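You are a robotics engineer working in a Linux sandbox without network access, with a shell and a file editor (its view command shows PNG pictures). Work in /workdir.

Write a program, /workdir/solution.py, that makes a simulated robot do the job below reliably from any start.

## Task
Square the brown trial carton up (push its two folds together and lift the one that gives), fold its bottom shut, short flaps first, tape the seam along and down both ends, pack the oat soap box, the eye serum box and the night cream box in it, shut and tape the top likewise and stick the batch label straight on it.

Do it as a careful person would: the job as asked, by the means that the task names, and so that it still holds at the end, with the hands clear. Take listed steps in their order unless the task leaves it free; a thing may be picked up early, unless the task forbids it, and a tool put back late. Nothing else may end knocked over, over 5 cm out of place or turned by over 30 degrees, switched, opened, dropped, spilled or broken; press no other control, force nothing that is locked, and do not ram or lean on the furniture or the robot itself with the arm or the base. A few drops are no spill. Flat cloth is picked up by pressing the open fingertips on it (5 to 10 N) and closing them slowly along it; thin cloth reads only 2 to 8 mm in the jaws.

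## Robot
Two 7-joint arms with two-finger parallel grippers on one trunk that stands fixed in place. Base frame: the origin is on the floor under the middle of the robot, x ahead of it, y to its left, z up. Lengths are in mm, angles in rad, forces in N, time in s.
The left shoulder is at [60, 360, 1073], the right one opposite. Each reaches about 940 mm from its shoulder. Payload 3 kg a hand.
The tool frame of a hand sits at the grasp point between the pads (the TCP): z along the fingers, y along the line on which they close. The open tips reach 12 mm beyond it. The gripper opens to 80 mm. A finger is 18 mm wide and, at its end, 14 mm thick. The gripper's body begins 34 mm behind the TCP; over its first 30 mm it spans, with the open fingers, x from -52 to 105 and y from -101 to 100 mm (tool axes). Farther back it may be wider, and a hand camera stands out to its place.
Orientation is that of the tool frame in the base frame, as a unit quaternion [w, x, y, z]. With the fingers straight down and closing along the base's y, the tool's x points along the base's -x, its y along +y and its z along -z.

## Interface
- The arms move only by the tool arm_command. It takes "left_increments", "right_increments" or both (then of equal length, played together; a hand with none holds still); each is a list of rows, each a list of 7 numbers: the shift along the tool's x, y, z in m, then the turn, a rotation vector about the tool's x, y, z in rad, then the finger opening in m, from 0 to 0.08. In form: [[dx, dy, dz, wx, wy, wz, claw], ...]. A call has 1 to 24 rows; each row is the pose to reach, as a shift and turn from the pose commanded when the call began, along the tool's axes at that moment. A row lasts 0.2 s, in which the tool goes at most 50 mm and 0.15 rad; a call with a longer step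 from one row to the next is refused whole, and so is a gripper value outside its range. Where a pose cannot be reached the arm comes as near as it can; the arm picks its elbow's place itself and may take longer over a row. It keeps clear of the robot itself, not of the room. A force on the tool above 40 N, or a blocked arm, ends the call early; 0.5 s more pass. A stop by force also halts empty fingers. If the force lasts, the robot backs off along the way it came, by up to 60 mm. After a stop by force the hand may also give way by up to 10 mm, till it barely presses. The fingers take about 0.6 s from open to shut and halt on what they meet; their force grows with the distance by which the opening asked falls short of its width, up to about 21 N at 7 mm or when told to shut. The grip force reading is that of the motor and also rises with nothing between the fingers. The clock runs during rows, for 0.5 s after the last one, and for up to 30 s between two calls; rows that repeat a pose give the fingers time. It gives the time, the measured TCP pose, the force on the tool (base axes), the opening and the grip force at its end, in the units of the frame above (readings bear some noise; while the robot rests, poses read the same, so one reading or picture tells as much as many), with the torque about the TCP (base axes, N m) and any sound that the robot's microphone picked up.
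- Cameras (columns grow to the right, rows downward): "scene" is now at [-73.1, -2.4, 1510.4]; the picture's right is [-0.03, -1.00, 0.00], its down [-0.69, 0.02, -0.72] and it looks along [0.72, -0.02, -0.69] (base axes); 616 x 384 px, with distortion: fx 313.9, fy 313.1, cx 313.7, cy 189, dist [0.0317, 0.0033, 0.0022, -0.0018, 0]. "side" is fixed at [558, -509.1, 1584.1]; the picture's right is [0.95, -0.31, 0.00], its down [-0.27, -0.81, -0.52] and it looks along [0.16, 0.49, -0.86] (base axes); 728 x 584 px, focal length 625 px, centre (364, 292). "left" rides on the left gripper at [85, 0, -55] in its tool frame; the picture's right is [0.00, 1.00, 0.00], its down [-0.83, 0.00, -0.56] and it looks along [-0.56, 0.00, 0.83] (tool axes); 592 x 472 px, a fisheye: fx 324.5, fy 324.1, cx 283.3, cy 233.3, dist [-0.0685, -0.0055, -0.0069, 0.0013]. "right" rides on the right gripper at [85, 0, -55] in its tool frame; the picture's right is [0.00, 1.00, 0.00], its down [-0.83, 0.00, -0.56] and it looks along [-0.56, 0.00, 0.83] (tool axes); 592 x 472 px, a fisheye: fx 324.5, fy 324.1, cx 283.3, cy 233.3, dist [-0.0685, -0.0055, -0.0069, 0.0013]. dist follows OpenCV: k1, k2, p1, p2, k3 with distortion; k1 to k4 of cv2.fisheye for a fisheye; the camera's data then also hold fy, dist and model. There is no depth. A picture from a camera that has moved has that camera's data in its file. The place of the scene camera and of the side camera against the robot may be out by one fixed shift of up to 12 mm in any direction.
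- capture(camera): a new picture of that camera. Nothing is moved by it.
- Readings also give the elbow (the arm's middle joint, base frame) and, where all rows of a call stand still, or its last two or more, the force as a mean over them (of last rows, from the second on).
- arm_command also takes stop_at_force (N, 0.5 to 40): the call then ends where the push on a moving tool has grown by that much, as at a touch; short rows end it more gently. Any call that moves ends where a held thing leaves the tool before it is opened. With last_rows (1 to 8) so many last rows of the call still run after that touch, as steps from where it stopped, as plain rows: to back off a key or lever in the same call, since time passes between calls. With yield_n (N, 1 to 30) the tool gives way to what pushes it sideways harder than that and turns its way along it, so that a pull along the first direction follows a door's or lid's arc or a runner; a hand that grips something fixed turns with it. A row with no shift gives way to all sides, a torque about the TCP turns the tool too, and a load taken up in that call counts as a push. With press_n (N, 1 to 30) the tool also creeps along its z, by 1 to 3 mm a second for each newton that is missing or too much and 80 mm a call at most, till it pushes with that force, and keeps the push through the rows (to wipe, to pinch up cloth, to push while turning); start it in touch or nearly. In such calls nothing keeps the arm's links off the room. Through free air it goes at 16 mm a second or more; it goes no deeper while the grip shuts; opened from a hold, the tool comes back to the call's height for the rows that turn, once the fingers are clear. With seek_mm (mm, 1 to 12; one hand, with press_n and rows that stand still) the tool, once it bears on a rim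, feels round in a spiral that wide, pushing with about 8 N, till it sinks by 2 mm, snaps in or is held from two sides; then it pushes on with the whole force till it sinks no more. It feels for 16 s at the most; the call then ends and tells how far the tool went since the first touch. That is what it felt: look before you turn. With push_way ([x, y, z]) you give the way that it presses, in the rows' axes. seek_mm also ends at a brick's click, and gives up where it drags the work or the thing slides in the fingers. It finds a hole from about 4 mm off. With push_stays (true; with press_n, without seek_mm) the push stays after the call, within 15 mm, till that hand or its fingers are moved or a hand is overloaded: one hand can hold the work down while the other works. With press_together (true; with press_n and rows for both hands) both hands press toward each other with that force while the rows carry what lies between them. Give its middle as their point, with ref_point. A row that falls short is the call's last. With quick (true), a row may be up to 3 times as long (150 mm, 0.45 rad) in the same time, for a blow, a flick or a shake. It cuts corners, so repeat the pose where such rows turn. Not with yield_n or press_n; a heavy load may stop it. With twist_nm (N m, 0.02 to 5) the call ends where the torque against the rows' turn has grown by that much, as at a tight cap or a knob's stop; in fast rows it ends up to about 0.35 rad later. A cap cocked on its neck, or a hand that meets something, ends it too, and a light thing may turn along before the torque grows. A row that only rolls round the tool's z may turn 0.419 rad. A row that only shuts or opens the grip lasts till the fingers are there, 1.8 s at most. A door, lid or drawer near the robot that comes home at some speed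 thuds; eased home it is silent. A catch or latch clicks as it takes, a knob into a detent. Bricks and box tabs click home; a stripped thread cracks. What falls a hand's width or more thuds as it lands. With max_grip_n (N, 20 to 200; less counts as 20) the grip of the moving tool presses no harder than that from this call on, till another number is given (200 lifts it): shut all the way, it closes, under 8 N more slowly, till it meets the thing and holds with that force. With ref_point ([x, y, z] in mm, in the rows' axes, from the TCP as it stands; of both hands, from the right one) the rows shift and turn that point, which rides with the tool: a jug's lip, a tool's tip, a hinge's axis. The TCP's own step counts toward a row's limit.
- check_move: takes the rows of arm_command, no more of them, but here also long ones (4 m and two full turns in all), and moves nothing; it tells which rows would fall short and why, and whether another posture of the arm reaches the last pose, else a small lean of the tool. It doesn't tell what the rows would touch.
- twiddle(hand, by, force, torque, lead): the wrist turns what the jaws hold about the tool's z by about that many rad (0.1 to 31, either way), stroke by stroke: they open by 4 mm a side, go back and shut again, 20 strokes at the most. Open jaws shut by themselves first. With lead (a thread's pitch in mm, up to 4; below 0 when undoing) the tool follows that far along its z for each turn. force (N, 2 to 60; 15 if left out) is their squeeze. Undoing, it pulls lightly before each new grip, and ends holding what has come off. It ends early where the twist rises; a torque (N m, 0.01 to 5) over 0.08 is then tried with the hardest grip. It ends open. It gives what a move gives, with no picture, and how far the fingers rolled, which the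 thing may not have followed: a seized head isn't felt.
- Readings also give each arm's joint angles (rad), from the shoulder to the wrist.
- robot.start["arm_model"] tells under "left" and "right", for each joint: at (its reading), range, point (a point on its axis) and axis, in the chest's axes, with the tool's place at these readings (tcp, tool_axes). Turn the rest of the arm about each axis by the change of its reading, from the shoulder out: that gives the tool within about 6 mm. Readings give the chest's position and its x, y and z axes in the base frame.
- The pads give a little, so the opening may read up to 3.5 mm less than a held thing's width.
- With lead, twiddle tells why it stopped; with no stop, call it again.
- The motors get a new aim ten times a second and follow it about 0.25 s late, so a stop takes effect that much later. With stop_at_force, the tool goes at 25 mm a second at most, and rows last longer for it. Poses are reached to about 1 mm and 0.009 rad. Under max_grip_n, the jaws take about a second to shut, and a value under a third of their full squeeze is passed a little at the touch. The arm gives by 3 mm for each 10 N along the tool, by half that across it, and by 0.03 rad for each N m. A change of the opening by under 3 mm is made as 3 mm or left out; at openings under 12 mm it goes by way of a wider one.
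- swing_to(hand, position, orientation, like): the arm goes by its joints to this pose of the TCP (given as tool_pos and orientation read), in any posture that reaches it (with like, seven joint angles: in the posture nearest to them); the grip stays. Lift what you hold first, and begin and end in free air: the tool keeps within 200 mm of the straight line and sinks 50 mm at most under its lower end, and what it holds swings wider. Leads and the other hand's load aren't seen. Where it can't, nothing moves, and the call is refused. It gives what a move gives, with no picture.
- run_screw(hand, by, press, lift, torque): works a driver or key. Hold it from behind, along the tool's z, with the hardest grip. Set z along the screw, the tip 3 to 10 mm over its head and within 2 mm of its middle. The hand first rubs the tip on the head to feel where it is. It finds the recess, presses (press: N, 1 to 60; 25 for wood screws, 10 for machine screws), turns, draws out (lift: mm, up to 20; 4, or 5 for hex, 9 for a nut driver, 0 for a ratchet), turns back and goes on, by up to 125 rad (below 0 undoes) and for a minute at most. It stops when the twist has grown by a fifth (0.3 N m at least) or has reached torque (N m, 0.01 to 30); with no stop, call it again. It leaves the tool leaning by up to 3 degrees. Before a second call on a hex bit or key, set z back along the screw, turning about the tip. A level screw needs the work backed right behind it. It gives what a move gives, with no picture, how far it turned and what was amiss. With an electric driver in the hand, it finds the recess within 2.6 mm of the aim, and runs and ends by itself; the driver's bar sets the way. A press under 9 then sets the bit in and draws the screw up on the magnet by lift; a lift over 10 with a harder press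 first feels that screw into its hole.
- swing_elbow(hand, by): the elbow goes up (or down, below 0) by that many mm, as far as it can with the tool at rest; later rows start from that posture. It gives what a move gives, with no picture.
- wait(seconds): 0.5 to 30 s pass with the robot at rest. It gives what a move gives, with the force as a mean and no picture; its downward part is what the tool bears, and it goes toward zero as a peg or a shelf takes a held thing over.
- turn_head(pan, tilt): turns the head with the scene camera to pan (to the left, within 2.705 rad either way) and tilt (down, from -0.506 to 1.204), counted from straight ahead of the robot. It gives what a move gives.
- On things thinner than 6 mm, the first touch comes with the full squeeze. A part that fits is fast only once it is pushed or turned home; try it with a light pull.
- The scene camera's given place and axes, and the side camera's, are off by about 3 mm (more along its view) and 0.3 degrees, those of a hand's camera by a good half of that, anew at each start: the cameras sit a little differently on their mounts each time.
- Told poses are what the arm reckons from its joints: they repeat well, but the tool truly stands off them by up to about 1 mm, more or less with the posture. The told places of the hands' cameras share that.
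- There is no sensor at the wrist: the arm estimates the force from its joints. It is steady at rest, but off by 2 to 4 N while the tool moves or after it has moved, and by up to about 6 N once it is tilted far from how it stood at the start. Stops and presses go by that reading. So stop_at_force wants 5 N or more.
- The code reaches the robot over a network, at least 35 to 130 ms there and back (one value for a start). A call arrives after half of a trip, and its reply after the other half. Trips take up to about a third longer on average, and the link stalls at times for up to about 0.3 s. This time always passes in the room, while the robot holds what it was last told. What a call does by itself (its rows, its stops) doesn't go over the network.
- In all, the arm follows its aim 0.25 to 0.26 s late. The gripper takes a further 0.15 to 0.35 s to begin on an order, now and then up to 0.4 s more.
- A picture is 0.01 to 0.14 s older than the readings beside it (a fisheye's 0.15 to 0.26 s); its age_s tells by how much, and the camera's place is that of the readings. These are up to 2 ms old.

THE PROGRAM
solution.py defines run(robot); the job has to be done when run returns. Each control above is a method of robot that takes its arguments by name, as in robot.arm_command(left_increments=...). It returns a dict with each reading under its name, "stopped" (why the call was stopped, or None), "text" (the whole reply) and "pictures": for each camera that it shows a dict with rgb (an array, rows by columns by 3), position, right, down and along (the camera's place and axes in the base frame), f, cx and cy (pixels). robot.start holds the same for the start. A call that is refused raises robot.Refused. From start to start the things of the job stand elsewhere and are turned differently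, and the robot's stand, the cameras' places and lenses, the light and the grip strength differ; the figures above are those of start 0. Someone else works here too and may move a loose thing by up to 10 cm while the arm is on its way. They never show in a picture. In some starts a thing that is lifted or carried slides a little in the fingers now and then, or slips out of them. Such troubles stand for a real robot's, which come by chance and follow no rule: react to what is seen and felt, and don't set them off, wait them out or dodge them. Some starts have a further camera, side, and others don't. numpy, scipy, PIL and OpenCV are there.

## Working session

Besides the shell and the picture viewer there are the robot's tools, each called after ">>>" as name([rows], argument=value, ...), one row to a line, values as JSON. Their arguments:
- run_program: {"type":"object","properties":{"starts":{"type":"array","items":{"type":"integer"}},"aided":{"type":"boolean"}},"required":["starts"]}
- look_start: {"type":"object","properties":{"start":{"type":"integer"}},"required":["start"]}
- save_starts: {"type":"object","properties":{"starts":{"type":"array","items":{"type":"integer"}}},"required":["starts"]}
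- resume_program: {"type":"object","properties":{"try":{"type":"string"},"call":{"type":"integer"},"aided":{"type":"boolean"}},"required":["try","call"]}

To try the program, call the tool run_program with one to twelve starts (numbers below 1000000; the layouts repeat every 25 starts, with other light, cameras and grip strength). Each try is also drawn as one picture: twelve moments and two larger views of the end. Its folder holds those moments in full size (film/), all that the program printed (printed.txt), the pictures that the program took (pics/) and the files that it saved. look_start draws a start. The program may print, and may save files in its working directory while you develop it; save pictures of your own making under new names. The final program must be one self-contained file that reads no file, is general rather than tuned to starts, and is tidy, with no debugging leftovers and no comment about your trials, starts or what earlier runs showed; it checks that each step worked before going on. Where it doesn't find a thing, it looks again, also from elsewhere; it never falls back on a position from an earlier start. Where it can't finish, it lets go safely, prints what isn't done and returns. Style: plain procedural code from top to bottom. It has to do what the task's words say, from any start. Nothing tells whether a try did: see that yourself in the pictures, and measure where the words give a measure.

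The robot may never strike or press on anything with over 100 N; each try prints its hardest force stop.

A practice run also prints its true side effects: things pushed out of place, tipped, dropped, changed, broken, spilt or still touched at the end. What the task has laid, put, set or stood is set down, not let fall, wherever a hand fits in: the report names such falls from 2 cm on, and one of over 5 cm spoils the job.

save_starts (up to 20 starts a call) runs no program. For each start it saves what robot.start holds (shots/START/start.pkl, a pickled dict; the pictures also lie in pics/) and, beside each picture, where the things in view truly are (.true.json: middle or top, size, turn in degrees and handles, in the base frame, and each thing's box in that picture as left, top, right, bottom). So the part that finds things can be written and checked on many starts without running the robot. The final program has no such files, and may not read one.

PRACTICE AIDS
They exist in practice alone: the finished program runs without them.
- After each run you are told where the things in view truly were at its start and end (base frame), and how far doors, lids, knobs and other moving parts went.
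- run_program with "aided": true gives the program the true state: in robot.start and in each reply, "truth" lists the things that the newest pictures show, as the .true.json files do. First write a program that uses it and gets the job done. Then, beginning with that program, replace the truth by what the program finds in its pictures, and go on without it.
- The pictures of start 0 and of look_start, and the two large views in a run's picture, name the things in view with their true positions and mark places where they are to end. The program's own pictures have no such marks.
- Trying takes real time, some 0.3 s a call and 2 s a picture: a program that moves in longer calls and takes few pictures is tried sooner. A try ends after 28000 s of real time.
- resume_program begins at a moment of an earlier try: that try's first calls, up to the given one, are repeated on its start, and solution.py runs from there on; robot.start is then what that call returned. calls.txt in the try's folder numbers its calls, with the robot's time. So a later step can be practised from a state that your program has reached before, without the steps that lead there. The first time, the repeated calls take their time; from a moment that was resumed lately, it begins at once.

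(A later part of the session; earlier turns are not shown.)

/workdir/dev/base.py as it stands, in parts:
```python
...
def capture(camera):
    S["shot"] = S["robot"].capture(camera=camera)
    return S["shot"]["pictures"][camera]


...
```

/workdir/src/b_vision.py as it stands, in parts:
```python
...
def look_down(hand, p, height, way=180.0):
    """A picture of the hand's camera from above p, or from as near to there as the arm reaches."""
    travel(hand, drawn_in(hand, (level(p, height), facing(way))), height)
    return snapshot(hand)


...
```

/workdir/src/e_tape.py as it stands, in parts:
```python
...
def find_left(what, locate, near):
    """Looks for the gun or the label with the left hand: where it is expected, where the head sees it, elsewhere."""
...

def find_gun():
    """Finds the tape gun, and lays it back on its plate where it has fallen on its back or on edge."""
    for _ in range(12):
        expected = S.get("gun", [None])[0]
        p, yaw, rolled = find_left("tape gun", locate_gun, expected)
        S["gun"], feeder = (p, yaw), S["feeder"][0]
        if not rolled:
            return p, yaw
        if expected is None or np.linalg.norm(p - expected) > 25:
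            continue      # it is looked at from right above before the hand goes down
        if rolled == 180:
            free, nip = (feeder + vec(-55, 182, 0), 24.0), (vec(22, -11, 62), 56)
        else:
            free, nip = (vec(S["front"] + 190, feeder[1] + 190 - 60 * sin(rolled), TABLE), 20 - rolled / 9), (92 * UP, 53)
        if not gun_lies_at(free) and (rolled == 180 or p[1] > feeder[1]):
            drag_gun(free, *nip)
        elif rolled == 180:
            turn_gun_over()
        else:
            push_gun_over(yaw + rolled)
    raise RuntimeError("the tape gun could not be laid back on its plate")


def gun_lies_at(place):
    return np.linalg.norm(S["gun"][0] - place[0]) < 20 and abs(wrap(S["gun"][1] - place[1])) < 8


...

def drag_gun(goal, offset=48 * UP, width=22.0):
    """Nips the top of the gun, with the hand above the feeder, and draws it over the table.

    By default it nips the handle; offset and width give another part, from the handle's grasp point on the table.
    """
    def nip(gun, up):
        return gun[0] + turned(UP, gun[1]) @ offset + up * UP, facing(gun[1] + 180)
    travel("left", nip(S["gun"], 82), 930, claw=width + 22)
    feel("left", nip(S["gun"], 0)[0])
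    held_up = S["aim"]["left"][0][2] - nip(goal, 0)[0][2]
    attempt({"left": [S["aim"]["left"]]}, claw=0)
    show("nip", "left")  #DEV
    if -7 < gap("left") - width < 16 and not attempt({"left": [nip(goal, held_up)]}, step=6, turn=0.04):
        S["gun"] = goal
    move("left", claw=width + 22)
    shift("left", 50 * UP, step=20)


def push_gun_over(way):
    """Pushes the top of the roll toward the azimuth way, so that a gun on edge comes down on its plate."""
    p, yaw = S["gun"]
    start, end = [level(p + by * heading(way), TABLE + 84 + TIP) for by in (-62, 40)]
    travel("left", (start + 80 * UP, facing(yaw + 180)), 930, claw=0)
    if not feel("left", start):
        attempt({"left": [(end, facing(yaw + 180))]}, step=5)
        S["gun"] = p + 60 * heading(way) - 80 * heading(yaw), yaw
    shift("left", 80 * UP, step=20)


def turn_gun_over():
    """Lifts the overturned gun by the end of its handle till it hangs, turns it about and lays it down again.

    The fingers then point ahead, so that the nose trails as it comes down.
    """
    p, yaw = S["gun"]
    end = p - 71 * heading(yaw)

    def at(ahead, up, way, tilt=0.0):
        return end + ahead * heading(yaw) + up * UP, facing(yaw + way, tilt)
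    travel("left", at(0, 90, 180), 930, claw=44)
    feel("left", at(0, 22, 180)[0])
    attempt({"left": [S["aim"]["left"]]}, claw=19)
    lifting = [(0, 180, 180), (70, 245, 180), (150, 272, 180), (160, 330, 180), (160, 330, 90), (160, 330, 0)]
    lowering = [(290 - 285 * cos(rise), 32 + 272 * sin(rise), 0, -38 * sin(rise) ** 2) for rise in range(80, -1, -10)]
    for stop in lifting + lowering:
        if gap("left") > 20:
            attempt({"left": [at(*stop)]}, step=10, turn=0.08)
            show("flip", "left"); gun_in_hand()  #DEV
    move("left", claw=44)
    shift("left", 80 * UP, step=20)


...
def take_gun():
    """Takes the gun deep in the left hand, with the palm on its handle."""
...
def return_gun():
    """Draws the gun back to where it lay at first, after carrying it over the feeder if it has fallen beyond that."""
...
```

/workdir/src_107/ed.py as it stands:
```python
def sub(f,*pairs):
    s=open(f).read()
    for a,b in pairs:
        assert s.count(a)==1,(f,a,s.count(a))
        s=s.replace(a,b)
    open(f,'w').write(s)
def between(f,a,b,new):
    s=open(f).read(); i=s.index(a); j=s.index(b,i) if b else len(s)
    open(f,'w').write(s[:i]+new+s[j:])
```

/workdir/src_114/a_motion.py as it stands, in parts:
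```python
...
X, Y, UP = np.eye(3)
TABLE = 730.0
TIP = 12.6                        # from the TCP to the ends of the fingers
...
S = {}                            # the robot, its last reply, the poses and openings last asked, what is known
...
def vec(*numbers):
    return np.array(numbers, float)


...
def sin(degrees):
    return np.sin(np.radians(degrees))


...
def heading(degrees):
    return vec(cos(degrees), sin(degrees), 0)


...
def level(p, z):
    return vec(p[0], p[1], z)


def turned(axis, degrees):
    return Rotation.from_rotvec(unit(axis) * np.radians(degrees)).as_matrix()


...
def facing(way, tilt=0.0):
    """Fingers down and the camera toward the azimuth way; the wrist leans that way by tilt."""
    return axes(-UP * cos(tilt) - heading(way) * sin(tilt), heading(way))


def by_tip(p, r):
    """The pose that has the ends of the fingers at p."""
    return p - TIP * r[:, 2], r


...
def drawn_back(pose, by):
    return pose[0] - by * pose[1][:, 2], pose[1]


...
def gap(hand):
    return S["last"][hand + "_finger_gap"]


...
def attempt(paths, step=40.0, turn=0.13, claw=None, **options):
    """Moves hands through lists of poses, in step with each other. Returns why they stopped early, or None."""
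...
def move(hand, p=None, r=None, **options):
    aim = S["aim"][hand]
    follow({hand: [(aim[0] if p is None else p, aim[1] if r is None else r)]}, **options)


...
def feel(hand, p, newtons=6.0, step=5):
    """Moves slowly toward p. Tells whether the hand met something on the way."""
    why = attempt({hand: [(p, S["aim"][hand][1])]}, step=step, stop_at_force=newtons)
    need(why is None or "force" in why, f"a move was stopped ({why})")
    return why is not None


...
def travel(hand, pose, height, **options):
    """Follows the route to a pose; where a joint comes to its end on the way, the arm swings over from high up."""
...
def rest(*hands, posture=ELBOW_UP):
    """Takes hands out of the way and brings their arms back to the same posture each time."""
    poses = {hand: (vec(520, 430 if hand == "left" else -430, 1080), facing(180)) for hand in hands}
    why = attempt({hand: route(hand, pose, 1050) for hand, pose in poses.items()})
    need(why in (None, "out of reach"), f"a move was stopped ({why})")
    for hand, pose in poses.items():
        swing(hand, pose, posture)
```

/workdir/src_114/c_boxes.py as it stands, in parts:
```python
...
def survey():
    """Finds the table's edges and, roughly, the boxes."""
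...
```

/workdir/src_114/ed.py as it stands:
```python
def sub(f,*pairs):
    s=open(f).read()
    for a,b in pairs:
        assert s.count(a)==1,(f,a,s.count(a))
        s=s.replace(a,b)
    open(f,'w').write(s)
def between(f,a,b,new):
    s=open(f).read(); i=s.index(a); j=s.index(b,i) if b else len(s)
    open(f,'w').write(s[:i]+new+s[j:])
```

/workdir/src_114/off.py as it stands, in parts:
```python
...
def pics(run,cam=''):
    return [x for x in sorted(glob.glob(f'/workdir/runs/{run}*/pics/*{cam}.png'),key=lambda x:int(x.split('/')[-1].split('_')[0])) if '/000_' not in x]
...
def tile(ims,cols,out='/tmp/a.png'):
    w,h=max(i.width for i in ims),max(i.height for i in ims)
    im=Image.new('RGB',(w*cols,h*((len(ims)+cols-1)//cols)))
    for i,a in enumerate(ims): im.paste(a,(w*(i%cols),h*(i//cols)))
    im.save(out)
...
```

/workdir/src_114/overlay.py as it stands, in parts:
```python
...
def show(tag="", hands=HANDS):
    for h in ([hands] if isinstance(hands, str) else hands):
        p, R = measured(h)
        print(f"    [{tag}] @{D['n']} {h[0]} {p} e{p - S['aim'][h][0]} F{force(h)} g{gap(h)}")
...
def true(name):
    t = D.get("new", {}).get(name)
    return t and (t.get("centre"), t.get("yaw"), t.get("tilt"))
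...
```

```bash
cd /workdir/src; PYTHONPATH=. python3 - <<'E'
from ed import *
sub('e_tape.py',
('''            free, nip = (vec(S["front"] + 190, feeder[1] + 190 - 60 * sin(rolled), TABLE), 20 - rolled / 9), (92 * UP, 53)
''','''            free = vec(S["front"] + 190, feeder[1] + 190 - 60 * sin(rolled), TABLE), 20 - 10 * sin(rolled)
            nip = 94 * UP, 53, 30
'''),
('''            free, nip = (feeder + vec(-55, 182, 0), 24.0), (vec(22, -11, 62), 56)
''','''            free = feeder + vec(-55, 182, 0), 24.0
            nip = vec(22, -11, 62), 56
'''),
('def drag_gun(goal, offset=48 * UP, width=22.0):','def drag_gun(goal, offset=48 * UP, width=22.0, tilt=0.0):'),
("offset and width give another part, from the handle's grasp point on the table.","offset and width give another part, from the gun's place on the table."),
('+ up * UP, facing(gun[1] + 180)\n','+ up * UP, facing(gun[1] + 180, tilt)\n'),
('''    start, end = [level(p + by * heading(way), TABLE + 84 + TIP) for by in (-62, 40)]
    travel("left", (start + 80 * UP, facing(yaw + 180)), 930, claw=0)
    if not feel("left", start):
        attempt({"left": [(end, facing(yaw + 180))]}, step=5)
''','''    start, end = [by_tip(level(p + by * heading(way), TABLE + 87), facing(yaw + 180, 30)) for by in (-62, 40)]
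    travel("left", (start[0] + 80 * UP, start[1]), 930, claw=0)
    if not feel("left", start[0]):
        attempt({"left": [end]}, step=5)
'''))
E
cat > /tmp/edge.txt <<'E'
def state(tag):
    S["robot"].capture(camera="scene"); print("  STATE", tag, true("blue tape gun"), true("label feeder"))
for roll_by, z, dy in ((-80, 110, 10), (80, 125, 70), (-70, 100, 0), (72, 125, 50)):
    DROP = True; take_gun()
    p, r = S["aim"]["left"]; ax = heading(S["gun"][1])
    q = p + vec(0, dy, 0); R = turned(ax, roll_by) @ r
    print("  roll", attempt({"left": [(q, R), (level(q, TABLE + z + (60 if roll_by > 0 else 0)), R)]}, step=12, turn=0.1))
    move("left", claw=80); S["held"]["left"] = None
    attempt({"left": [(S["aim"]["left"][0] + 150 * UP, R)]}, step=20)
    rest("left"); state(f"dropped {roll_by}")
    try: find_gun()
    except RuntimeError as e: print("  FAIL", e)
    rest("left"); state("righted")
    return_gun(); rest("left"); state("returned")
E
PEEK=0 ./mk.py dev "$(cat /tmp/edge.txt)" 113_start432 take_gun
```

```text
resume 113_start432 call 186
```

>>> resume_program(try="113_start432", call=186, aided=true)

```text
start 432: the program ran to its end; ended at 530 s after 75 calls; force stops 0; side effects: none; picture: runs/116_start432/film.png
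truly, at the start (base frame, mm): brown trial carton middle [714.0, 209.0, 732.0], turned -89.0 degrees; oat soap box middle [626.0, -234.0, 745.0], turned -31.0 degrees; brown trial carton inside top [669.0, 208.0, 808.0], turned -89.0 degrees; eye serum box middle [840.0, -170.0, 747.0], turned -99.0 degrees; night cream box middle [629.0, -118.0, 750.0], turned -146.0 degrees; batch label middle [713.0, 453.0, 805.0], turned -94.0 degrees; brown trial carton left bottom flap middle [628.0, 242.0, 738.0], turned to 0.0 degrees (shut 90.0, open 0.0); brown trial carton front bottom flap middle [625.0, 207.0, 732.0], turned to 0.0 degrees (shut 90.0, open 0.0); brown trial carton right bottom flap middle [633.0, 22.0, 734.0], turned to -0.0 degrees (shut 90.0, open 0.0); brown trial carton back bottom flap middle [628.0, 57.0, 741.0], turned to 0.0 degrees (shut 90.0, open 0.0); brown trial carton left wall middle [713.0, 244.0, 738.0], turned to 2.0 degrees (shut 90.0, open 0.0); label feeder middle [739.0, 451.0, 767.0], turned -94.0 degrees; brown trial carton back wall middle [717.0, 59.0, 741.0], turned to 178.0 degrees (shut 90.0, open 0.0); brown trial carton left top flap middle [798.0, 246.0, 738.0], turned to 0.0 degrees (shut 90.0, open 0.0); brown trial carton front top flap middle [802.0, 211.0, 732.0], turned to 0.0 degrees (shut 90.0, open 0.0); brown trial carton back top flap middle [806.0, 61.0, 741.0], turned to 0.0 degrees (shut 90.0, open 0.0)
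truly, at the end (base frame, mm): brown trial carton middle [605.0, 117.0, 856.0], turned -141.0 degrees; oat soap box middle [611.0, -360.0, 745.0], turned 0.0 degrees; brown trial carton inside top [654.0, 58.0, 901.0], turned -141.0 degrees; eye serum box middle [809.0, -360.0, 747.0], turned -180.0 degrees; night cream box middle [702.0, -359.0, 750.0], turned 180.0 degrees; batch label middle [713.0, 453.0, 805.0], turned -94.0 degrees; label feeder middle [739.0, 451.0, 767.0], turned -94.0 degrees; brown trial carton front bottom flap middle [622.0, 97.0, 935.0], turned to 43.9 degrees (shut 90.0, open 0.0); brown trial carton back bottom flap middle [682.0, 15.0, 935.0], turned to 43.9 degrees (shut 90.0, open 0.0); brown trial carton right bottom flap middle [596.0, 8.0, 903.0], turned to 90.6 degrees (shut 90.0, open 0.0); brown trial carton left bottom flap middle [708.0, 104.0, 904.0], turned to 88.4 degrees (shut 90.0, open 0.0); blue tape gun middle [792.0, 696.0, 817.0], turned 50.0 degrees; brown trial carton right wall middle [565.0, -15.0, 856.0], turned to 87.9 degrees (shut 90.0, open 0.0); brown trial carton left wall middle [739.0, 127.0, 856.0], turned to 87.9 degrees (shut 90.0, open 0.0); brown trial carton back wall middle [699.0, -5.0, 856.0], turned to 92.1 degrees (shut 90.0, open 0.0); brown trial carton front top flap middle [606.0, 117.0, 768.0], turned to 0.7 degrees (shut 90.0, open 0.0)
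truly, parts that move: brown trial carton left bottom flap turns from 90 (shut) to 0 (open) degrees: 0 at the start, 0 to 88.4 on the way, 88.4 at the end; brown trial carton front bottom flap turns from 90 (shut) to 0 (open) degrees: 0 at the start, 0 to 43.9 on the way, 43.9 at the end; brown trial carton right bottom flap turns from 90 (shut) to 0 (open) degrees: -0 at the start, -0 to 90.6 on the way, 90.6 at the end; brown trial carton back bottom flap turns from 90 (shut) to 0 (open) degrees: 0 at the start, 0 to 43.9 on the way, 43.9 at the end; brown trial carton left wall turns from 90 (shut) to 0 (open) degrees: 2 at the start, 2 to 87.9 on the way, 87.9 at the end; brown trial carton back wall turns from 90 (shut) to 0 (open) degrees: 178 at the start, 92.1 to 178 on the way, 92.1 at the end; brown trial carton left top flap turns from 90 (shut) to 0 (open) degrees: 0 at the start, 0 to 0 on the way, 0 at the end; brown trial carton front top flap turns from 90 (shut) to 0 (open) degrees: 0 at the start, 0 to 0.7 on the way, 0.7 at the end

END @261 t=530.4 real=81
```

```bash
cd /workdir/runs; cut -c1-170 116_start432/log.txt | grep -v "white\|deep\|in hand" | tail -80
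```

```text
> take_gun @186 t=428
    gun [706.3 591.3  10.5] 0.82 False None
    gun [717.7 595.2  10.5] 0.93 False ([764.0, 619.0, 759.0], 10.0, 0)
    [nip] @201 l [718.2 594.9 777.7] e[ 0.5 -0.3 -0.3] F[-0.4  0.  -0.4] g21.8
    gun [716.5 637.5  10.8] 0.93 False ([763.0, 662.0, 759.0], 10.0, 0)
  roll None
  STATE dropped -80 None ([739.0, 451.0, 767.0], -94.0, 0)
    edge [924.2 995.8  85.7] 1 0.36
    edge [834.3 982.1 118.7] -1 0.35
  FAIL the tape gun was not found
  STATE righted None ([739.0, 451.0, 767.0], -94.0, 0)
    edge [ 904.  1001.8   93.6] 1 0.36
    edge [819.9 975.  124.9] -1 0.36
DEV EXC 261            ~~~~~~~~^^
  File "solution.py", line 1338, in find_gun
    p, yaw, rolled = find_left("tape gun", locate_gun, expected)
                     ~~~~~~~~~^^^^^^^^^^^^^^^^^^^^^^^^^^^^^^^^^^
  File "solution.py", line 1324, in find_left
    raise RuntimeError(f"the {what} was not found")
RuntimeError: the tape gun was not found

END @261 t=530.4 real=81
```

```bash
cd /workdir; cat > /tmp/t7.py <<'E'
exec(open('/workdir/src/off.py').read())
F=pics('116_start432')[7:13]
tile([Image.open(f).resize((444,354)) for f in F],3); print(F)
E
python3 /tmp/t7.py
```

```text
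['/workdir/runs/116_start432/pics/263_scene.png', '/workdir/runs/116_start432/pics/266_left.png', '/workdir/runs/116_start432/pics/269_scene.png', '/workdir/runs/116_start432/pics/272_left.png', '/workdir/runs/116_start432/pics/275_left.png', '/workdir/runs/116_start432/pics/278_left.png']
```

View /tmp/a.png

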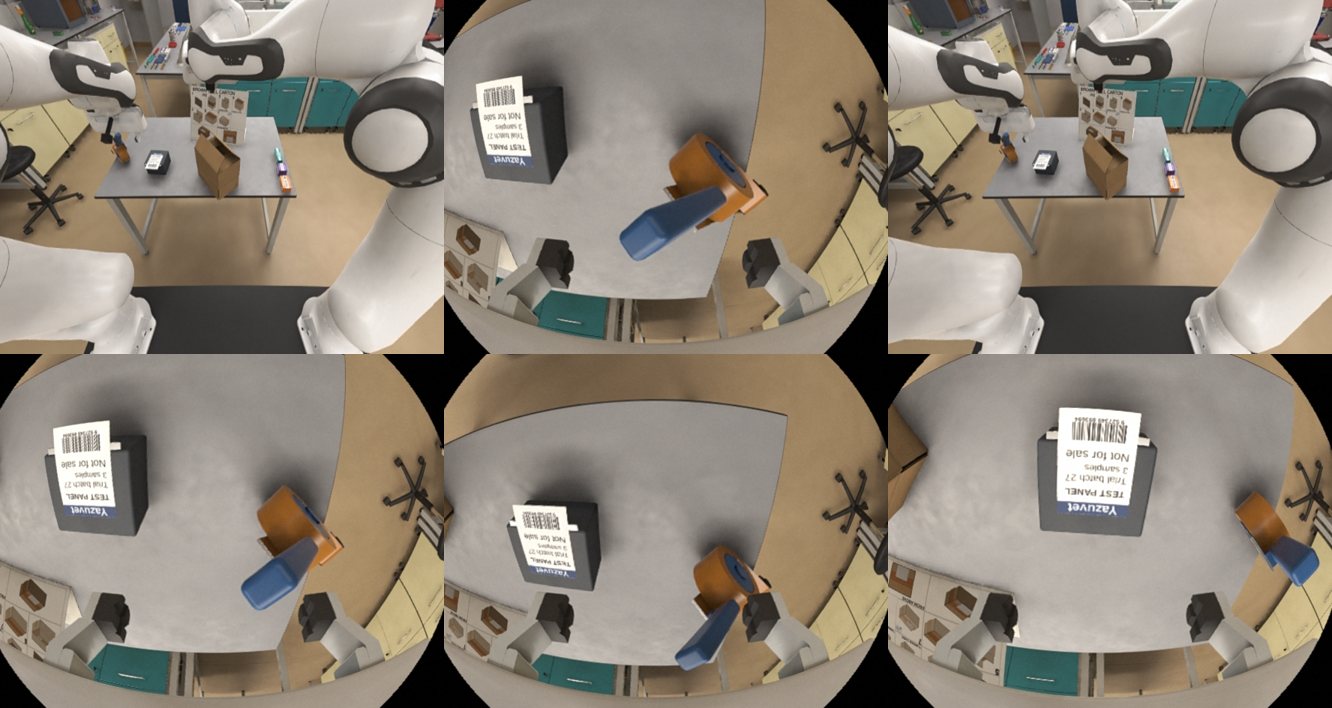

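```bash
cd /workdir/src; cat > /tmp/edge.txt <<'E'
def state(tag):
    look_down("left", vec(720, S["edge"] + 1050, TABLE), 1040); print("  STATE", tag, true("blue tape gun"), true("label feeder"))
for roll_by, z, dy in ((-80, 110, 0), (80, 125, 70), (-70, 100, -10), (72, 125, 50)):
    DROP = True; take_gun()
    p, r = S["aim"]["left"]; ax = heading(S["gun"][1])
    q = p + vec(0, dy, 0); R = turned(ax, roll_by) @ r
    print("  roll", attempt({"left": [(q, R), (level(q, TABLE + z), R)]}, step=12, turn=0.1))
    move("left", claw=80); S["held"]["left"] = None
    back = drawn_back(S["aim"]["left"], 45 if roll_by > 0 else 70)
    attempt({"left": [back, (back[0] + 150 * UP, R)]}, step=20)
    rest("left"); state(f"dropped {roll_by}")
    try: find_gun()
    except RuntimeError as e: print("  FAIL", e)
    state("righted")
    return_gun(); state("returned")
E
PEEK=0 ./mk.py dev "$(cat /tmp/edge.txt)" 113_start432 take_gun
```

```text
resume 113_start432 call 186
```

>>> resume_program(try="113_start432", call=186, aided=true)

```text
start 432: the program ran to its end; ended at 836 s after 211 calls; force stops 0; side effects: none; picture: runs/117_start432/film.png
truly, at the start (base frame, mm): brown trial carton middle [714.0, 209.0, 732.0], turned -89.0 degrees; oat soap box middle [626.0, -234.0, 745.0], turned -31.0 degrees; brown trial carton inside top [669.0, 208.0, 808.0], turned -89.0 degrees; eye serum box middle [840.0, -170.0, 747.0], turned -99.0 degrees; night cream box middle [629.0, -118.0, 750.0], turned -146.0 degrees; batch label middle [713.0, 453.0, 805.0], turned -94.0 degrees; brown trial carton left bottom flap middle [628.0, 242.0, 738.0], turned to 0.0 degrees (shut 90.0, open 0.0); brown trial carton front bottom flap middle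 [625.0, 207.0, 732.0], turned to 0.0 degrees (shut 90.0, open 0.0); brown trial carton right bottom flap middle [633.0, 22.0, 734.0], turned to -0.0 degrees (shut 90.0, open 0.0); brown trial carton back bottom flap middle [628.0, 57.0, 741.0], turned to 0.0 degrees (shut 90.0, open 0.0); brown trial carton left wall middle [713.0, 244.0, 738.0], turned to 2.0 degrees (shut 90.0, open 0.0); label feeder middle [739.0, 451.0, 767.0], turned -94.0 degrees; brown trial carton back wall middle [717.0, 59.0, 741.0], turned to 178.0 degrees (shut 90.0, open 0.0); brown trial carton left top flap middle [798.0, 246.0, 738.0], turned to 0.0 degrees (shut 90.0, open 0.0); brown trial carton front top flap middle [802.0, 211.0, 732.0], turned to 0.0 degrees (shut 90.0, open 0.0); brown trial carton back top flap middle [806.0, 61.0, 741.0], turned to 0.0 degrees (shut 90.0, open 0.0)
truly, at the end (base frame, mm): brown trial carton middle [605.0, 117.0, 856.0], turned -141.0 degrees; oat soap box middle [611.0, -360.0, 745.0], turned 0.0 degrees; brown trial carton inside top [654.0, 58.0, 901.0], turned -141.0 degrees; eye serum box middle [809.0, -360.0, 747.0], turned -180.0 degrees; night cream box middle [702.0, -359.0, 750.0], turned 180.0 degrees; batch label middle [713.0, 453.0, 805.0], turned -94.0 degrees; blue tape gun middle [741.0, 618.0, 779.0], turned 16.0 degrees; label feeder middle [739.0, 451.0, 767.0], turned -94.0 degrees; brown trial carton front bottom flap middle [622.0, 97.0, 935.0], turned to 43.9 degrees (shut 90.0, open 0.0); brown trial carton back bottom flap middle [682.0, 15.0, 935.0], turned to 43.9 degrees (shut 90.0, open 0.0); brown trial carton right bottom flap middle [596.0, 8.0, 903.0], turned to 90.6 degrees (shut 90.0, open 0.0); brown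 trial carton left bottom flap middle [708.0, 104.0, 904.0], turned to 88.4 degrees (shut 90.0, open 0.0); brown trial carton right wall middle [565.0, -15.0, 856.0], turned to 87.9 degrees (shut 90.0, open 0.0); brown trial carton back wall middle [699.0, -5.0, 856.0], turned to 92.1 degrees (shut 90.0, open 0.0); brown trial carton left wall middle [739.0, 127.0, 856.0], turned to 87.9 degrees (shut 90.0, open 0.0)
truly, parts that move: brown trial carton left bottom flap turns from 90 (shut) to 0 (open) degrees: 0 at the start, 0 to 88.4 on the way, 88.4 at the end; brown trial carton front bottom flap turns from 90 (shut) to 0 (open) degrees: 0 at the start, 0 to 43.9 on the way, 43.9 at the end; brown trial carton right bottom flap turns from 90 (shut) to 0 (open) degrees: -0 at the start, -0 to 90.6 on the way, 90.6 at the end; brown trial carton back bottom flap turns from 90 (shut) to 0 (open) degrees: 0 at the start, 0 to 43.9 on the way, 43.9 at the end; brown trial carton left wall turns from 90 (shut) to 0 (open) degrees: 2 at the start, 2 to 87.9 on the way, 87.9 at the end; brown trial carton back wall turns from 90 (shut) to 0 (open) degrees: 178 at the start, 92.1 to 178 on the way, 92.1 at the end; brown trial carton left top flap turns from 90 (shut) to 0 (open) degrees: 0 at the start, 0 to 0 on the way, 0 at the end; brown trial carton front top flap turns from 90 (shut) to 0 (open) degrees: 0 at the start, 0 to 0 on the way, 0 at the end

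END @397 t=835.5 real=307
```

```bash
cd /workdir/runs; cut -c1-150 117_start432/log.txt | grep -v "white\|deep\|in hand\|^    gun \|edge.* 0\.[0-6]" | tail -80
```

```text
> take_gun @186 t=428
    [nip] @201 l [717.7 595.  778. ] e[ 0.2 -0.3  0. ] F[-0.1  0.1  0.8] g21.8
  roll None
   !! 219 ['left hand out of reach, approached as far as the arm can: row 4 (row 4: the arm is stretched; short by 8.0 mm and 0.0 rad)']
  STATE dropped -80 ([733.0, 602.0, 779.0], 53.0, 90) ([739.0, 451.0, 767.0], -94.0, 0)
    edge [758.  628.2  51.4] -1 0.83
    edge [ 756.5  620.5 -130.8] 1 0.7
    edge [766.  636.8  51.3] -1 0.82
    [nip] @233 l [765.4 637.1 824.2] e[-0.6  0.3  0.2] F[-0.6  0.  -0.2] g54.1
    edge [733.6 702.1  30. ] -1 0.83
> push_gun_over @239 t=514
    edge [804.8 634.2  22. ] 1 0.73
    edge [767.3 622.5  21.2] -1 0.87
    edge [781.  628.7  22.2] -1 0.83
    [nip] @252 l [781.2 629.  823.8] e[ 0.2  0.3 -0.2] F[-0.3  0.2 -1.5] g54.0
    edge [730.  700.4  29.4] -1 0.83
> push_gun_over @258 t=553
    edge [800.3 629.9  20.4] 1 0.73
    edge [763.2 619.4  19.6] -1 0.87
    edge [782.3 650.1  26.1] 1 0.72
    edge [751.7 617.8  20.1] -1 0.87
    [nip] @277 l [751.6 617.6 824. ] e[-0.1 -0.2  0. ] F[-0.5 -1.  -1.7] g54.1
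    edge [750.6 711.8  29.4] -1 0.85
> push_gun_over @283 t=601
    edge [821.6 644.6  22.3] 1 0.73
    edge [786.5 633.4  21.5] -1 0.87
    edge [800.2 639.2  22.3] -1 0.84
    [nip] @296 l [800.4 639.  824.4] e[ 0.2 -0.2  0.4] F[-0.7 -0.1  0.2] g54.0
    edge [731.8 700.9  29.7] -1 0.83
> push_gun_over @302 t=641
  FAIL the tape gun could not be laid back on its plate
  STATE righted ([730.0, 610.0, 779.0], 19.0, 90) ([739.0, 451.0, 767.0], -94.0, 0)
    edge [801.6 629.7  19.4] 1 0.73
    edge [764.1 619.5  18.6] -1 0.87
    edge [776.6 624.5  19.5] -1 0.83
    [nip] @318 l [777.  624.3 823.6] e[ 0.4 -0.2 -0.4] F[ 0.2  0.5 -1. ] g54.0
    edge [731.8 701.3  29.3] -1 0.83
> push_gun_over @324 t=684
    edge [801.2 630.7  20.3] 1 0.73
    edge [764.7 620.3  19.5] -1 0.87
    edge [778.2 625.9  20.4] -1 0.83
    [nip] @337 l [778.2 625.6 823.9] e[ 0.  -0.3 -0.1] F[ 0.1 -0.5 -0.5] g54.0
    edge [698.2 693.7  32.6] -1 0.71
    edge [732.9 711.4  31.5] -1 0.89
> push_gun_over @349 t=733
    edge [798.5 632.9  12.5] 1 0.7
    edge [742.6 622.9  10.7] -1 0.87
    edge [752.7 624.5  10.5] -1 0.89
    [nip] @362 l [752.8 624.3 824.2] e[ 0.1 -0.2  0.2] F[-2.1 -1.1 -0.2] g54.1
    edge [750.3 712.   30.2] -1 0.83
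> push_gun_over @368 t=773
    edge [820.6 639.   17. ] 1 0.72
    edge [777.4 628.4  15.8] -1 0.87
    edge [778.  630.6  16.5] -1 0.88
    [nip] @387 l [778.1 630.7 823.9] e[ 0.1  0.1 -0.1] F[-0.3 -1.3 -0.6] g54.1
    edge [745.9 708.9  29.6] -1 0.83
> push_gun_over @393 t=822
DEV EXC 397   File "<string>", line 15, in <module>
  File "solution.py", line 1493, in return_gun
    p, _ = find_gun()
           ~~~~~~~~^^
  File "solution.py", line 1356, in find_gun
    raise RuntimeError("the tape gun could not be laid back on its plate")
RuntimeError: the tape gun could not be laid back on its plate

END @397 t=835.5 real=307
```

```bash
cd /workdir/src; cat > /tmp/e5.py <<'E'
s=open('e_tape.py').read()
a=s.index('def find_gun():'); b=s.index('def gun_lies_at(')
s=s[:a]+'''def find_gun():
    """Finds the tape gun, and lays it back on its plate where it has fallen on its back or on edge."""
    for _ in range(12):
        expected, free = S.get("gun", [None])[0], (S["feeder"][0] + vec(-55, 182, 0), 24.0)
        p, yaw, rolled = find_left("tape gun", locate_gun, expected)
        S["gun"] = p, yaw
        if not rolled:
            return p, yaw
        if expected is None or np.linalg.norm(p - expected) > 25:
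            continue      # it is looked at from right above before the hand goes down
        if rolled != 180:
            tip_gun_over(np.sign(rolled))
        elif gun_lies_at(free):
            turn_gun_over()
        else:
            drag_gun(free, vec(22, -11, 62), 56)
    raise RuntimeError("the tape gun could not be laid back on its plate")


'''+s[b:]
a=s.index('def push_gun_over('); b=s.index('def turn_gun_over(')
s=s[:a]+'''def tip_gun_over(side):
    """Takes a gun on edge by its roll, draws it to where it has room and leans it till it comes down on its plate."""
    def nip(gun, lean=0):
        foot, tipping = gun[0] + 26 * heading(gun[1] + 90 * side), turned(heading(gun[1]), -side * lean)
        return foot + tipping @ (gun[0] + 94 * UP - foot), tipping @ facing(gun[1] + 180, 30)
    goal, (p, r), feeder = S["gun"], nip(S["gun"]), S["feeder"][0]
    if p[1] > feeder[1]:
        goal = vec(S["front"] + 190, feeder[1] + 195 - 65 * side, TABLE), 20.0 - 10 * side
    travel("left", (p + 82 * UP, r), 930, claw=78)
    if not feel("left", p):
        attempt({"left": [(p, r)]}, claw=0)
        show("roll", "left")  #DEV
        if 44 < gap("left") < 64:
            attempt({"left": [nip(goal, lean) for lean in (0, 12, 24, 36)]}, step=6, turn=0.04)
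            show("leant", "left")  #DEV
            S["gun"] = goal[0] + 55 * heading(goal[1] + 90 * side) - 80 * heading(goal[1]), goal[1]
    move("left", claw=78)
    move("left", drawn_back(S["aim"]["left"], 70)[0], step=15)


'''+s[b:]
s=s.replace('width=22.0, tilt=0.0):','width=22.0):').replace('facing(gun[1] + 180, tilt)\n    travel("left", nip(S["gun"], 82)','facing(gun[1] + 180)\n    travel("left", nip(S["gun"], 82)')
s=s.replace("from the gun's place on the table.","from the handle's grasp point on the table.")
open('e_tape.py','w').write(s)
E
python3 /tmp/e5.py; sed -i 's/push_gun_over/tip_gun_over/' trace.txt; diff ../src_114/e_tape.py e_tape.py | grep -c .; sed -n '/^def drag_gun/,/^def tip/p' e_tape.py | head -9; PEEK=0 ./mk.py dev "$(cat /tmp/edge.txt)" 113_start432 take_gun
```

```text
57
def drag_gun(goal, offset=48 * UP, width=22.0):
    """Nips the top of the gun, with the hand above the feeder, and draws it over the table.

    By default it nips the handle; offset and width give another part, from the handle's grasp point on the table.
    """
    def nip(gun, up):
        return gun[0] + turned(UP, gun[1]) @ offset + up * UP, facing(gun[1] + 180)
    travel("left", nip(S["gun"], 82), 930, claw=width + 22)
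    feel("left", nip(S["gun"], 0)[0])
resume 113_start432 call 186
```

>>> resume_program(try="113_start432", call=186, aided=true)

```text
start 432: the program ran to its end; ended at 536 s after 77 calls; force stops 0; side effects: none; picture: runs/118_start432/film.png
truly, at the start (base frame, mm): brown trial carton middle [714.0, 209.0, 732.0], turned -89.0 degrees; oat soap box middle [626.0, -234.0, 745.0], turned -31.0 degrees; brown trial carton inside top [669.0, 208.0, 808.0], turned -89.0 degrees; eye serum box middle [840.0, -170.0, 747.0], turned -99.0 degrees; night cream box middle [629.0, -118.0, 750.0], turned -146.0 degrees; batch label middle [713.0, 453.0, 805.0], turned -94.0 degrees; brown trial carton left bottom flap middle [628.0, 242.0, 738.0], turned to 0.0 degrees (shut 90.0, open 0.0); brown trial carton front bottom flap middle [625.0, 207.0, 732.0], turned to 0.0 degrees (shut 90.0, open 0.0); brown trial carton right bottom flap middle [633.0, 22.0, 734.0], turned to -0.0 degrees (shut 90.0, open 0.0); brown trial carton back bottom flap middle [628.0, 57.0, 741.0], turned to 0.0 degrees (shut 90.0, open 0.0); brown trial carton left wall middle [713.0, 244.0, 738.0], turned to 2.0 degrees (shut 90.0, open 0.0); label feeder middle [739.0, 451.0, 767.0], turned -94.0 degrees; brown trial carton back wall middle [717.0, 59.0, 741.0], turned to 178.0 degrees (shut 90.0, open 0.0); brown trial carton left top flap middle [798.0, 246.0, 738.0], turned to 0.0 degrees (shut 90.0, open 0.0); brown trial carton front top flap middle [802.0, 211.0, 732.0], turned to 0.0 degrees (shut 90.0, open 0.0); brown trial carton back top flap middle [806.0, 61.0, 741.0], turned to 0.0 degrees (shut 90.0, open 0.0)
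truly, at the end (base frame, mm): brown trial carton middle [605.0, 117.0, 856.0], turned -141.0 degrees; oat soap box middle [611.0, -360.0, 745.0], turned 0.0 degrees; brown trial carton inside top [654.0, 58.0, 901.0], turned -141.0 degrees; eye serum box middle [809.0, -360.0, 747.0], turned -180.0 degrees; night cream box middle [702.0, -359.0, 750.0], turned 180.0 degrees; batch label middle [713.0, 453.0, 805.0], turned -94.0 degrees; label feeder middle [739.0, 451.0, 767.0], turned -94.0 degrees; brown trial carton front bottom flap middle [622.0, 97.0, 935.0], turned to 43.9 degrees (shut 90.0, open 0.0); brown trial carton back bottom flap middle [682.0, 15.0, 935.0], turned to 43.9 degrees (shut 90.0, open 0.0); brown trial carton right bottom flap middle [596.0, 8.0, 903.0], turned to 90.6 degrees (shut 90.0, open 0.0); blue tape gun middle [767.0, 669.0, 807.0], turned 33.0 degrees; brown trial carton left bottom flap middle [708.0, 104.0, 904.0], turned to 88.4 degrees (shut 90.0, open 0.0); brown trial carton right wall middle [565.0, -15.0, 856.0], turned to 87.9 degrees (shut 90.0, open 0.0); brown trial carton left wall middle [739.0, 127.0, 856.0], turned to 87.9 degrees (shut 90.0, open 0.0); brown trial carton back wall middle [699.0, -5.0, 856.0], turned to 92.1 degrees (shut 90.0, open 0.0); brown trial carton front top flap middle [606.0, 117.0, 768.0], turned to 0.7 degrees (shut 90.0, open 0.0)
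truly, parts that move: brown trial carton left bottom flap turns from 90 (shut) to 0 (open) degrees: 0 at the start, 0 to 88.4 on the way, 88.4 at the end; brown trial carton front bottom flap turns from 90 (shut) to 0 (open) degrees: 0 at the start, 0 to 43.9 on the way, 43.9 at the end; brown trial carton right bottom flap turns from 90 (shut) to 0 (open) degrees: -0 at the start, -0 to 90.6 on the way, 90.6 at the end; brown trial carton back bottom flap turns from 90 (shut) to 0 (open) degrees: 0 at the start, 0 to 43.9 on the way, 43.9 at the end; brown trial carton left wall turns from 90 (shut) to 0 (open) degrees: 2 at the start, 2 to 87.9 on the way, 87.9 at the end; brown trial carton back wall turns from 90 (shut) to 0 (open) degrees: 178 at the start, 92.1 to 178 on the way, 92.1 at the end; brown trial carton left top flap turns from 90 (shut) to 0 (open) degrees: 0 at the start, 0 to 0 on the way, 0 at the end; brown trial carton front top flap turns from 90 (shut) to 0 (open) degrees: 0 at the start, 0 to 0.7 on the way, 0.7 at the end

END @263 t=535.6 real=87
```

```bash
cd /workdir/runs; cut -c1-150 118_start432/log.txt | grep -v "white\|deep\|in hand\|^    gun \|edge.* 0\.[0-6]\|nip" | tail -70
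```

```text
> take_gun @186 t=428
  roll None
   !! 219 ['left hand out of reach, approached as far as the arm can: row 4 (row 4: the arm is stretched; short by 9.0 mm and 0.0 rad)']
  STATE dropped -80 ([767.0, 669.0, 807.0], 33.0, 90) ([739.0, 451.0, 767.0], -94.0, 0)
    edge [802.5 682.5  44.4] -1 0.73
  FAIL the tape gun was not found
  STATE righted ([767.0, 669.0, 807.0], 33.0, 90) ([739.0, 451.0, 767.0], -94.0, 0)
    edge [803.7 683.   44.2] -1 0.73
DEV EXC 263            ~~~~~~~~^^
  File "solution.py", line 1338, in find_gun
    p, yaw, rolled = find_left("tape gun", locate_gun, expected)
                     ~~~~~~~~~^^^^^^^^^^^^^^^^^^^^^^^^^^^^^^^^^^
  File "solution.py", line 1324, in find_left
    raise RuntimeError(f"the {what} was not found")
RuntimeError: the tape gun was not found

END @263 t=535.6 real=87
```

```bash
cd /workdir; cat > /tmp/t7.py <<'E'
exec(open('/workdir/src/off.py').read())
F=pics('118_start432','left')[3:9]
tile([Image.open(f).resize((444,354)) for f in F],3)
E
python3 /tmp/t7.py
```

```text
(no output)
```

View /tmp/a.png

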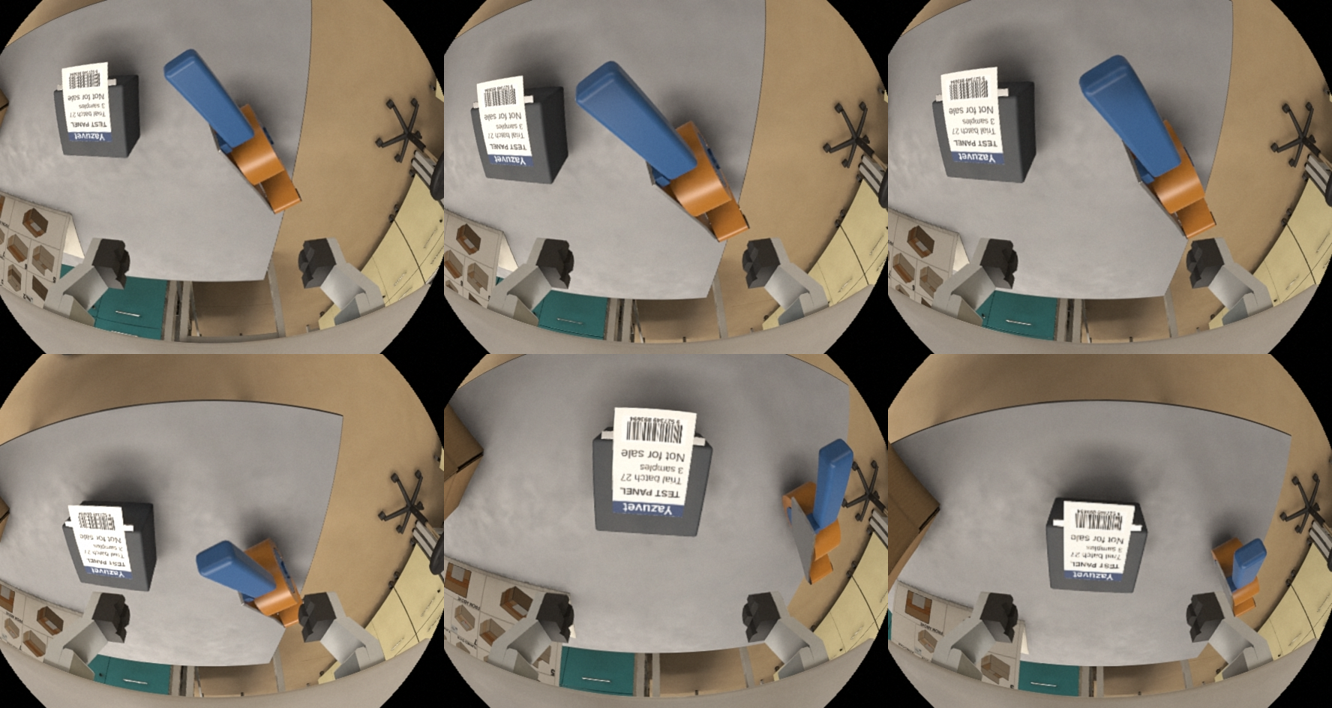

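```bash
cd /workdir/src; cat > /tmp/edge.txt <<'E'
def state(tag):
    look_down("left", vec(720, S["edge"] + 1050, TABLE), 1040); print("  STATE", tag, true("blue tape gun"), true("label feeder"))
for roll_by, z, dy in ((-80, 108, -30), (80, 175, 50), (-80, 108, -10)):
    DROP = True; take_gun()
    p, r = S["aim"]["left"]; ax = heading(S["gun"][1])
    q = p + vec(-20, dy, 0); R = turned(ax, roll_by) @ r
    print("  roll", attempt({"left": [(q, R), (level(q, TABLE + z), R)]}, step=12, turn=0.1))
    move("left", claw=80); S["held"]["left"] = None
    back = drawn_back(S["aim"]["left"], 25)[0]
    attempt({"left": [(back, R), (back - 140 * ax, R)]}, step=20); attempt({"left": [(back - 140 * ax + 150 * UP, R)]}, step=20)
    rest("left"); state(f"dropped {roll_by}")
    try: find_gun()
    except RuntimeError as e: print("  FAIL", e)
    state("righted")
    return_gun(); state("returned")
E
PEEK=0 ./mk.py dev "$(cat /tmp/edge.txt)" 113_start432 take_gun
```

```text
resume 113_start432 call 186
```

>>> resume_program(try="113_start432", call=186, aided=true)

```text
start 432: the program ran to its end; ended at 540 s after 81 calls; force stops 0; side effects: none; picture: runs/119_start432/film.png
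truly, at the start (base frame, mm): brown trial carton middle [714.0, 209.0, 732.0], turned -89.0 degrees; oat soap box middle [626.0, -234.0, 745.0], turned -31.0 degrees; brown trial carton inside top [669.0, 208.0, 808.0], turned -89.0 degrees; eye serum box middle [840.0, -170.0, 747.0], turned -99.0 degrees; night cream box middle [629.0, -118.0, 750.0], turned -146.0 degrees; batch label middle [713.0, 453.0, 805.0], turned -94.0 degrees; brown trial carton left bottom flap middle [628.0, 242.0, 738.0], turned to 0.0 degrees (shut 90.0, open 0.0); brown trial carton front bottom flap middle [625.0, 207.0, 732.0], turned to 0.0 degrees (shut 90.0, open 0.0); brown trial carton right bottom flap middle [633.0, 22.0, 734.0], turned to -0.0 degrees (shut 90.0, open 0.0); brown trial carton back bottom flap middle [628.0, 57.0, 741.0], turned to 0.0 degrees (shut 90.0, open 0.0); brown trial carton left wall middle [713.0, 244.0, 738.0], turned to 2.0 degrees (shut 90.0, open 0.0); label feeder middle [739.0, 451.0, 767.0], turned -94.0 degrees; brown trial carton back wall middle [717.0, 59.0, 741.0], turned to 178.0 degrees (shut 90.0, open 0.0); brown trial carton left top flap middle [798.0, 246.0, 738.0], turned to 0.0 degrees (shut 90.0, open 0.0); brown trial carton front top flap middle [802.0, 211.0, 732.0], turned to 0.0 degrees (shut 90.0, open 0.0); brown trial carton back top flap middle [806.0, 61.0, 741.0], turned to 0.0 degrees (shut 90.0, open 0.0)
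truly, at the end (base frame, mm): brown trial carton middle [605.0, 117.0, 856.0], turned -141.0 degrees; oat soap box middle [611.0, -360.0, 745.0], turned 0.0 degrees; brown trial carton inside top [654.0, 58.0, 901.0], turned -141.0 degrees; eye serum box middle [809.0, -360.0, 747.0], turned -180.0 degrees; night cream box middle [702.0, -359.0, 750.0], turned 180.0 degrees; batch label middle [713.0, 453.0, 805.0], turned -94.0 degrees; label feeder middle [739.0, 451.0, 767.0], turned -94.0 degrees; blue tape gun middle [666.0, 660.0, 817.0], turned 24.0 degrees; brown trial carton front bottom flap middle [622.0, 97.0, 935.0], turned to 43.9 degrees (shut 90.0, open 0.0); brown trial carton back bottom flap middle [682.0, 15.0, 935.0], turned to 43.9 degrees (shut 90.0, open 0.0); brown trial carton right bottom flap middle [596.0, 8.0, 903.0], turned to 90.6 degrees (shut 90.0, open 0.0); brown trial carton left bottom flap middle [708.0, 104.0, 904.0], turned to 88.4 degrees (shut 90.0, open 0.0); brown trial carton right wall middle [565.0, -15.0, 856.0], turned to 87.9 degrees (shut 90.0, open 0.0); brown trial carton left wall middle [739.0, 127.0, 856.0], turned to 87.9 degrees (shut 90.0, open 0.0); brown trial carton back wall middle [699.0, -5.0, 856.0], turned to 92.1 degrees (shut 90.0, open 0.0); brown trial carton front top flap middle [606.0, 117.0, 768.0], turned to 0.7 degrees (shut 90.0, open 0.0)
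truly, parts that move: brown trial carton left bottom flap turns from 90 (shut) to 0 (open) degrees: 0 at the start, 0 to 88.4 on the way, 88.4 at the end; brown trial carton front bottom flap turns from 90 (shut) to 0 (open) degrees: 0 at the start, 0 to 43.9 on the way, 43.9 at the end; brown trial carton right bottom flap turns from 90 (shut) to 0 (open) degrees: -0 at the start, -0 to 90.6 on the way, 90.6 at the end; brown trial carton back bottom flap turns from 90 (shut) to 0 (open) degrees: 0 at the start, 0 to 43.9 on the way, 43.9 at the end; brown trial carton left wall turns from 90 (shut) to 0 (open) degrees: 2 at the start, 2 to 87.9 on the way, 87.9 at the end; brown trial carton back wall turns from 90 (shut) to 0 (open) degrees: 178 at the start, 92.1 to 178 on the way, 92.1 at the end; brown trial carton left top flap turns from 90 (shut) to 0 (open) degrees: 0 at the start, 0 to 0 on the way, 0 at the end; brown trial carton front top flap turns from 90 (shut) to 0 (open) degrees: 0 at the start, 0 to 0.7 on the way, 0.7 at the end

END @267 t=539.3 real=95
```

```bash
cd /workdir/runs; d=$(ls -d 1[12]*_start432 | tail -1); echo $d; cut -c1-150 $d/log.txt | grep -v "white\|deep\|in hand\|^    gun \|edge.* 0\.[0-6]\|nip" | tail -50
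```

```text
119_start432
> take_gun @186 t=428
  roll None
  STATE dropped -80 ([666.0, 660.0, 817.0], 24.0, 90) ([739.0, 451.0, 767.0], -94.0, 0)
    edge [686.3 668.4  25.4] 1 0.76
  FAIL the tape gun was not found
  STATE righted ([666.0, 660.0, 817.0], 24.0, 90) ([739.0, 451.0, 767.0], -94.0, 0)
DEV EXC 267            ~~~~~~~~^^
  File "solution.py", line 1338, in find_gun
    p, yaw, rolled = find_left("tape gun", locate_gun, expected)
                     ~~~~~~~~~^^^^^^^^^^^^^^^^^^^^^^^^^^^^^^^^^^
  File "solution.py", line 1324, in find_left
    raise RuntimeError(f"the {what} was not found")
RuntimeError: the tape gun was not found

END @267 t=539.3 real=95
```

```bash
cd /workdir/src; cat > /tmp/drops.txt <<'E'
def state(tag):
    look_down("left", vec(720, S["edge"] + 1050, TABLE), 1040); print("  STATE", tag, true("blue tape gun"), true("label feeder"))
survey(); S["carton"] = vec(700, -100, TABLE), 39.0
rng = np.random.default_rng(int(abs(S["edge"]) * 7 + S["last"]["left_joint angles"][0] * 1e4) % 9999)
for k in range(7):
    DROP = True; take_gun()
    up = rng.uniform(10, 100); p, r = S["aim"]["left"]
    attempt({"left": [(p + up * UP, r)]}, step=30)
    attempt({"left": [(p + (up + 20) * UP, r)]}, step=20, claw=rng.choice([24, 26, 34])); S["held"]["left"] = None
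    move("left", claw=50)
    rest("left"); state(f"dropped {up:.0f}")
    find_gun(); state("righted")
    return_gun()
E
PEEK=0 ./mk.py dev "$(cat /tmp/drops.txt)"
```

```text
(no output)
```

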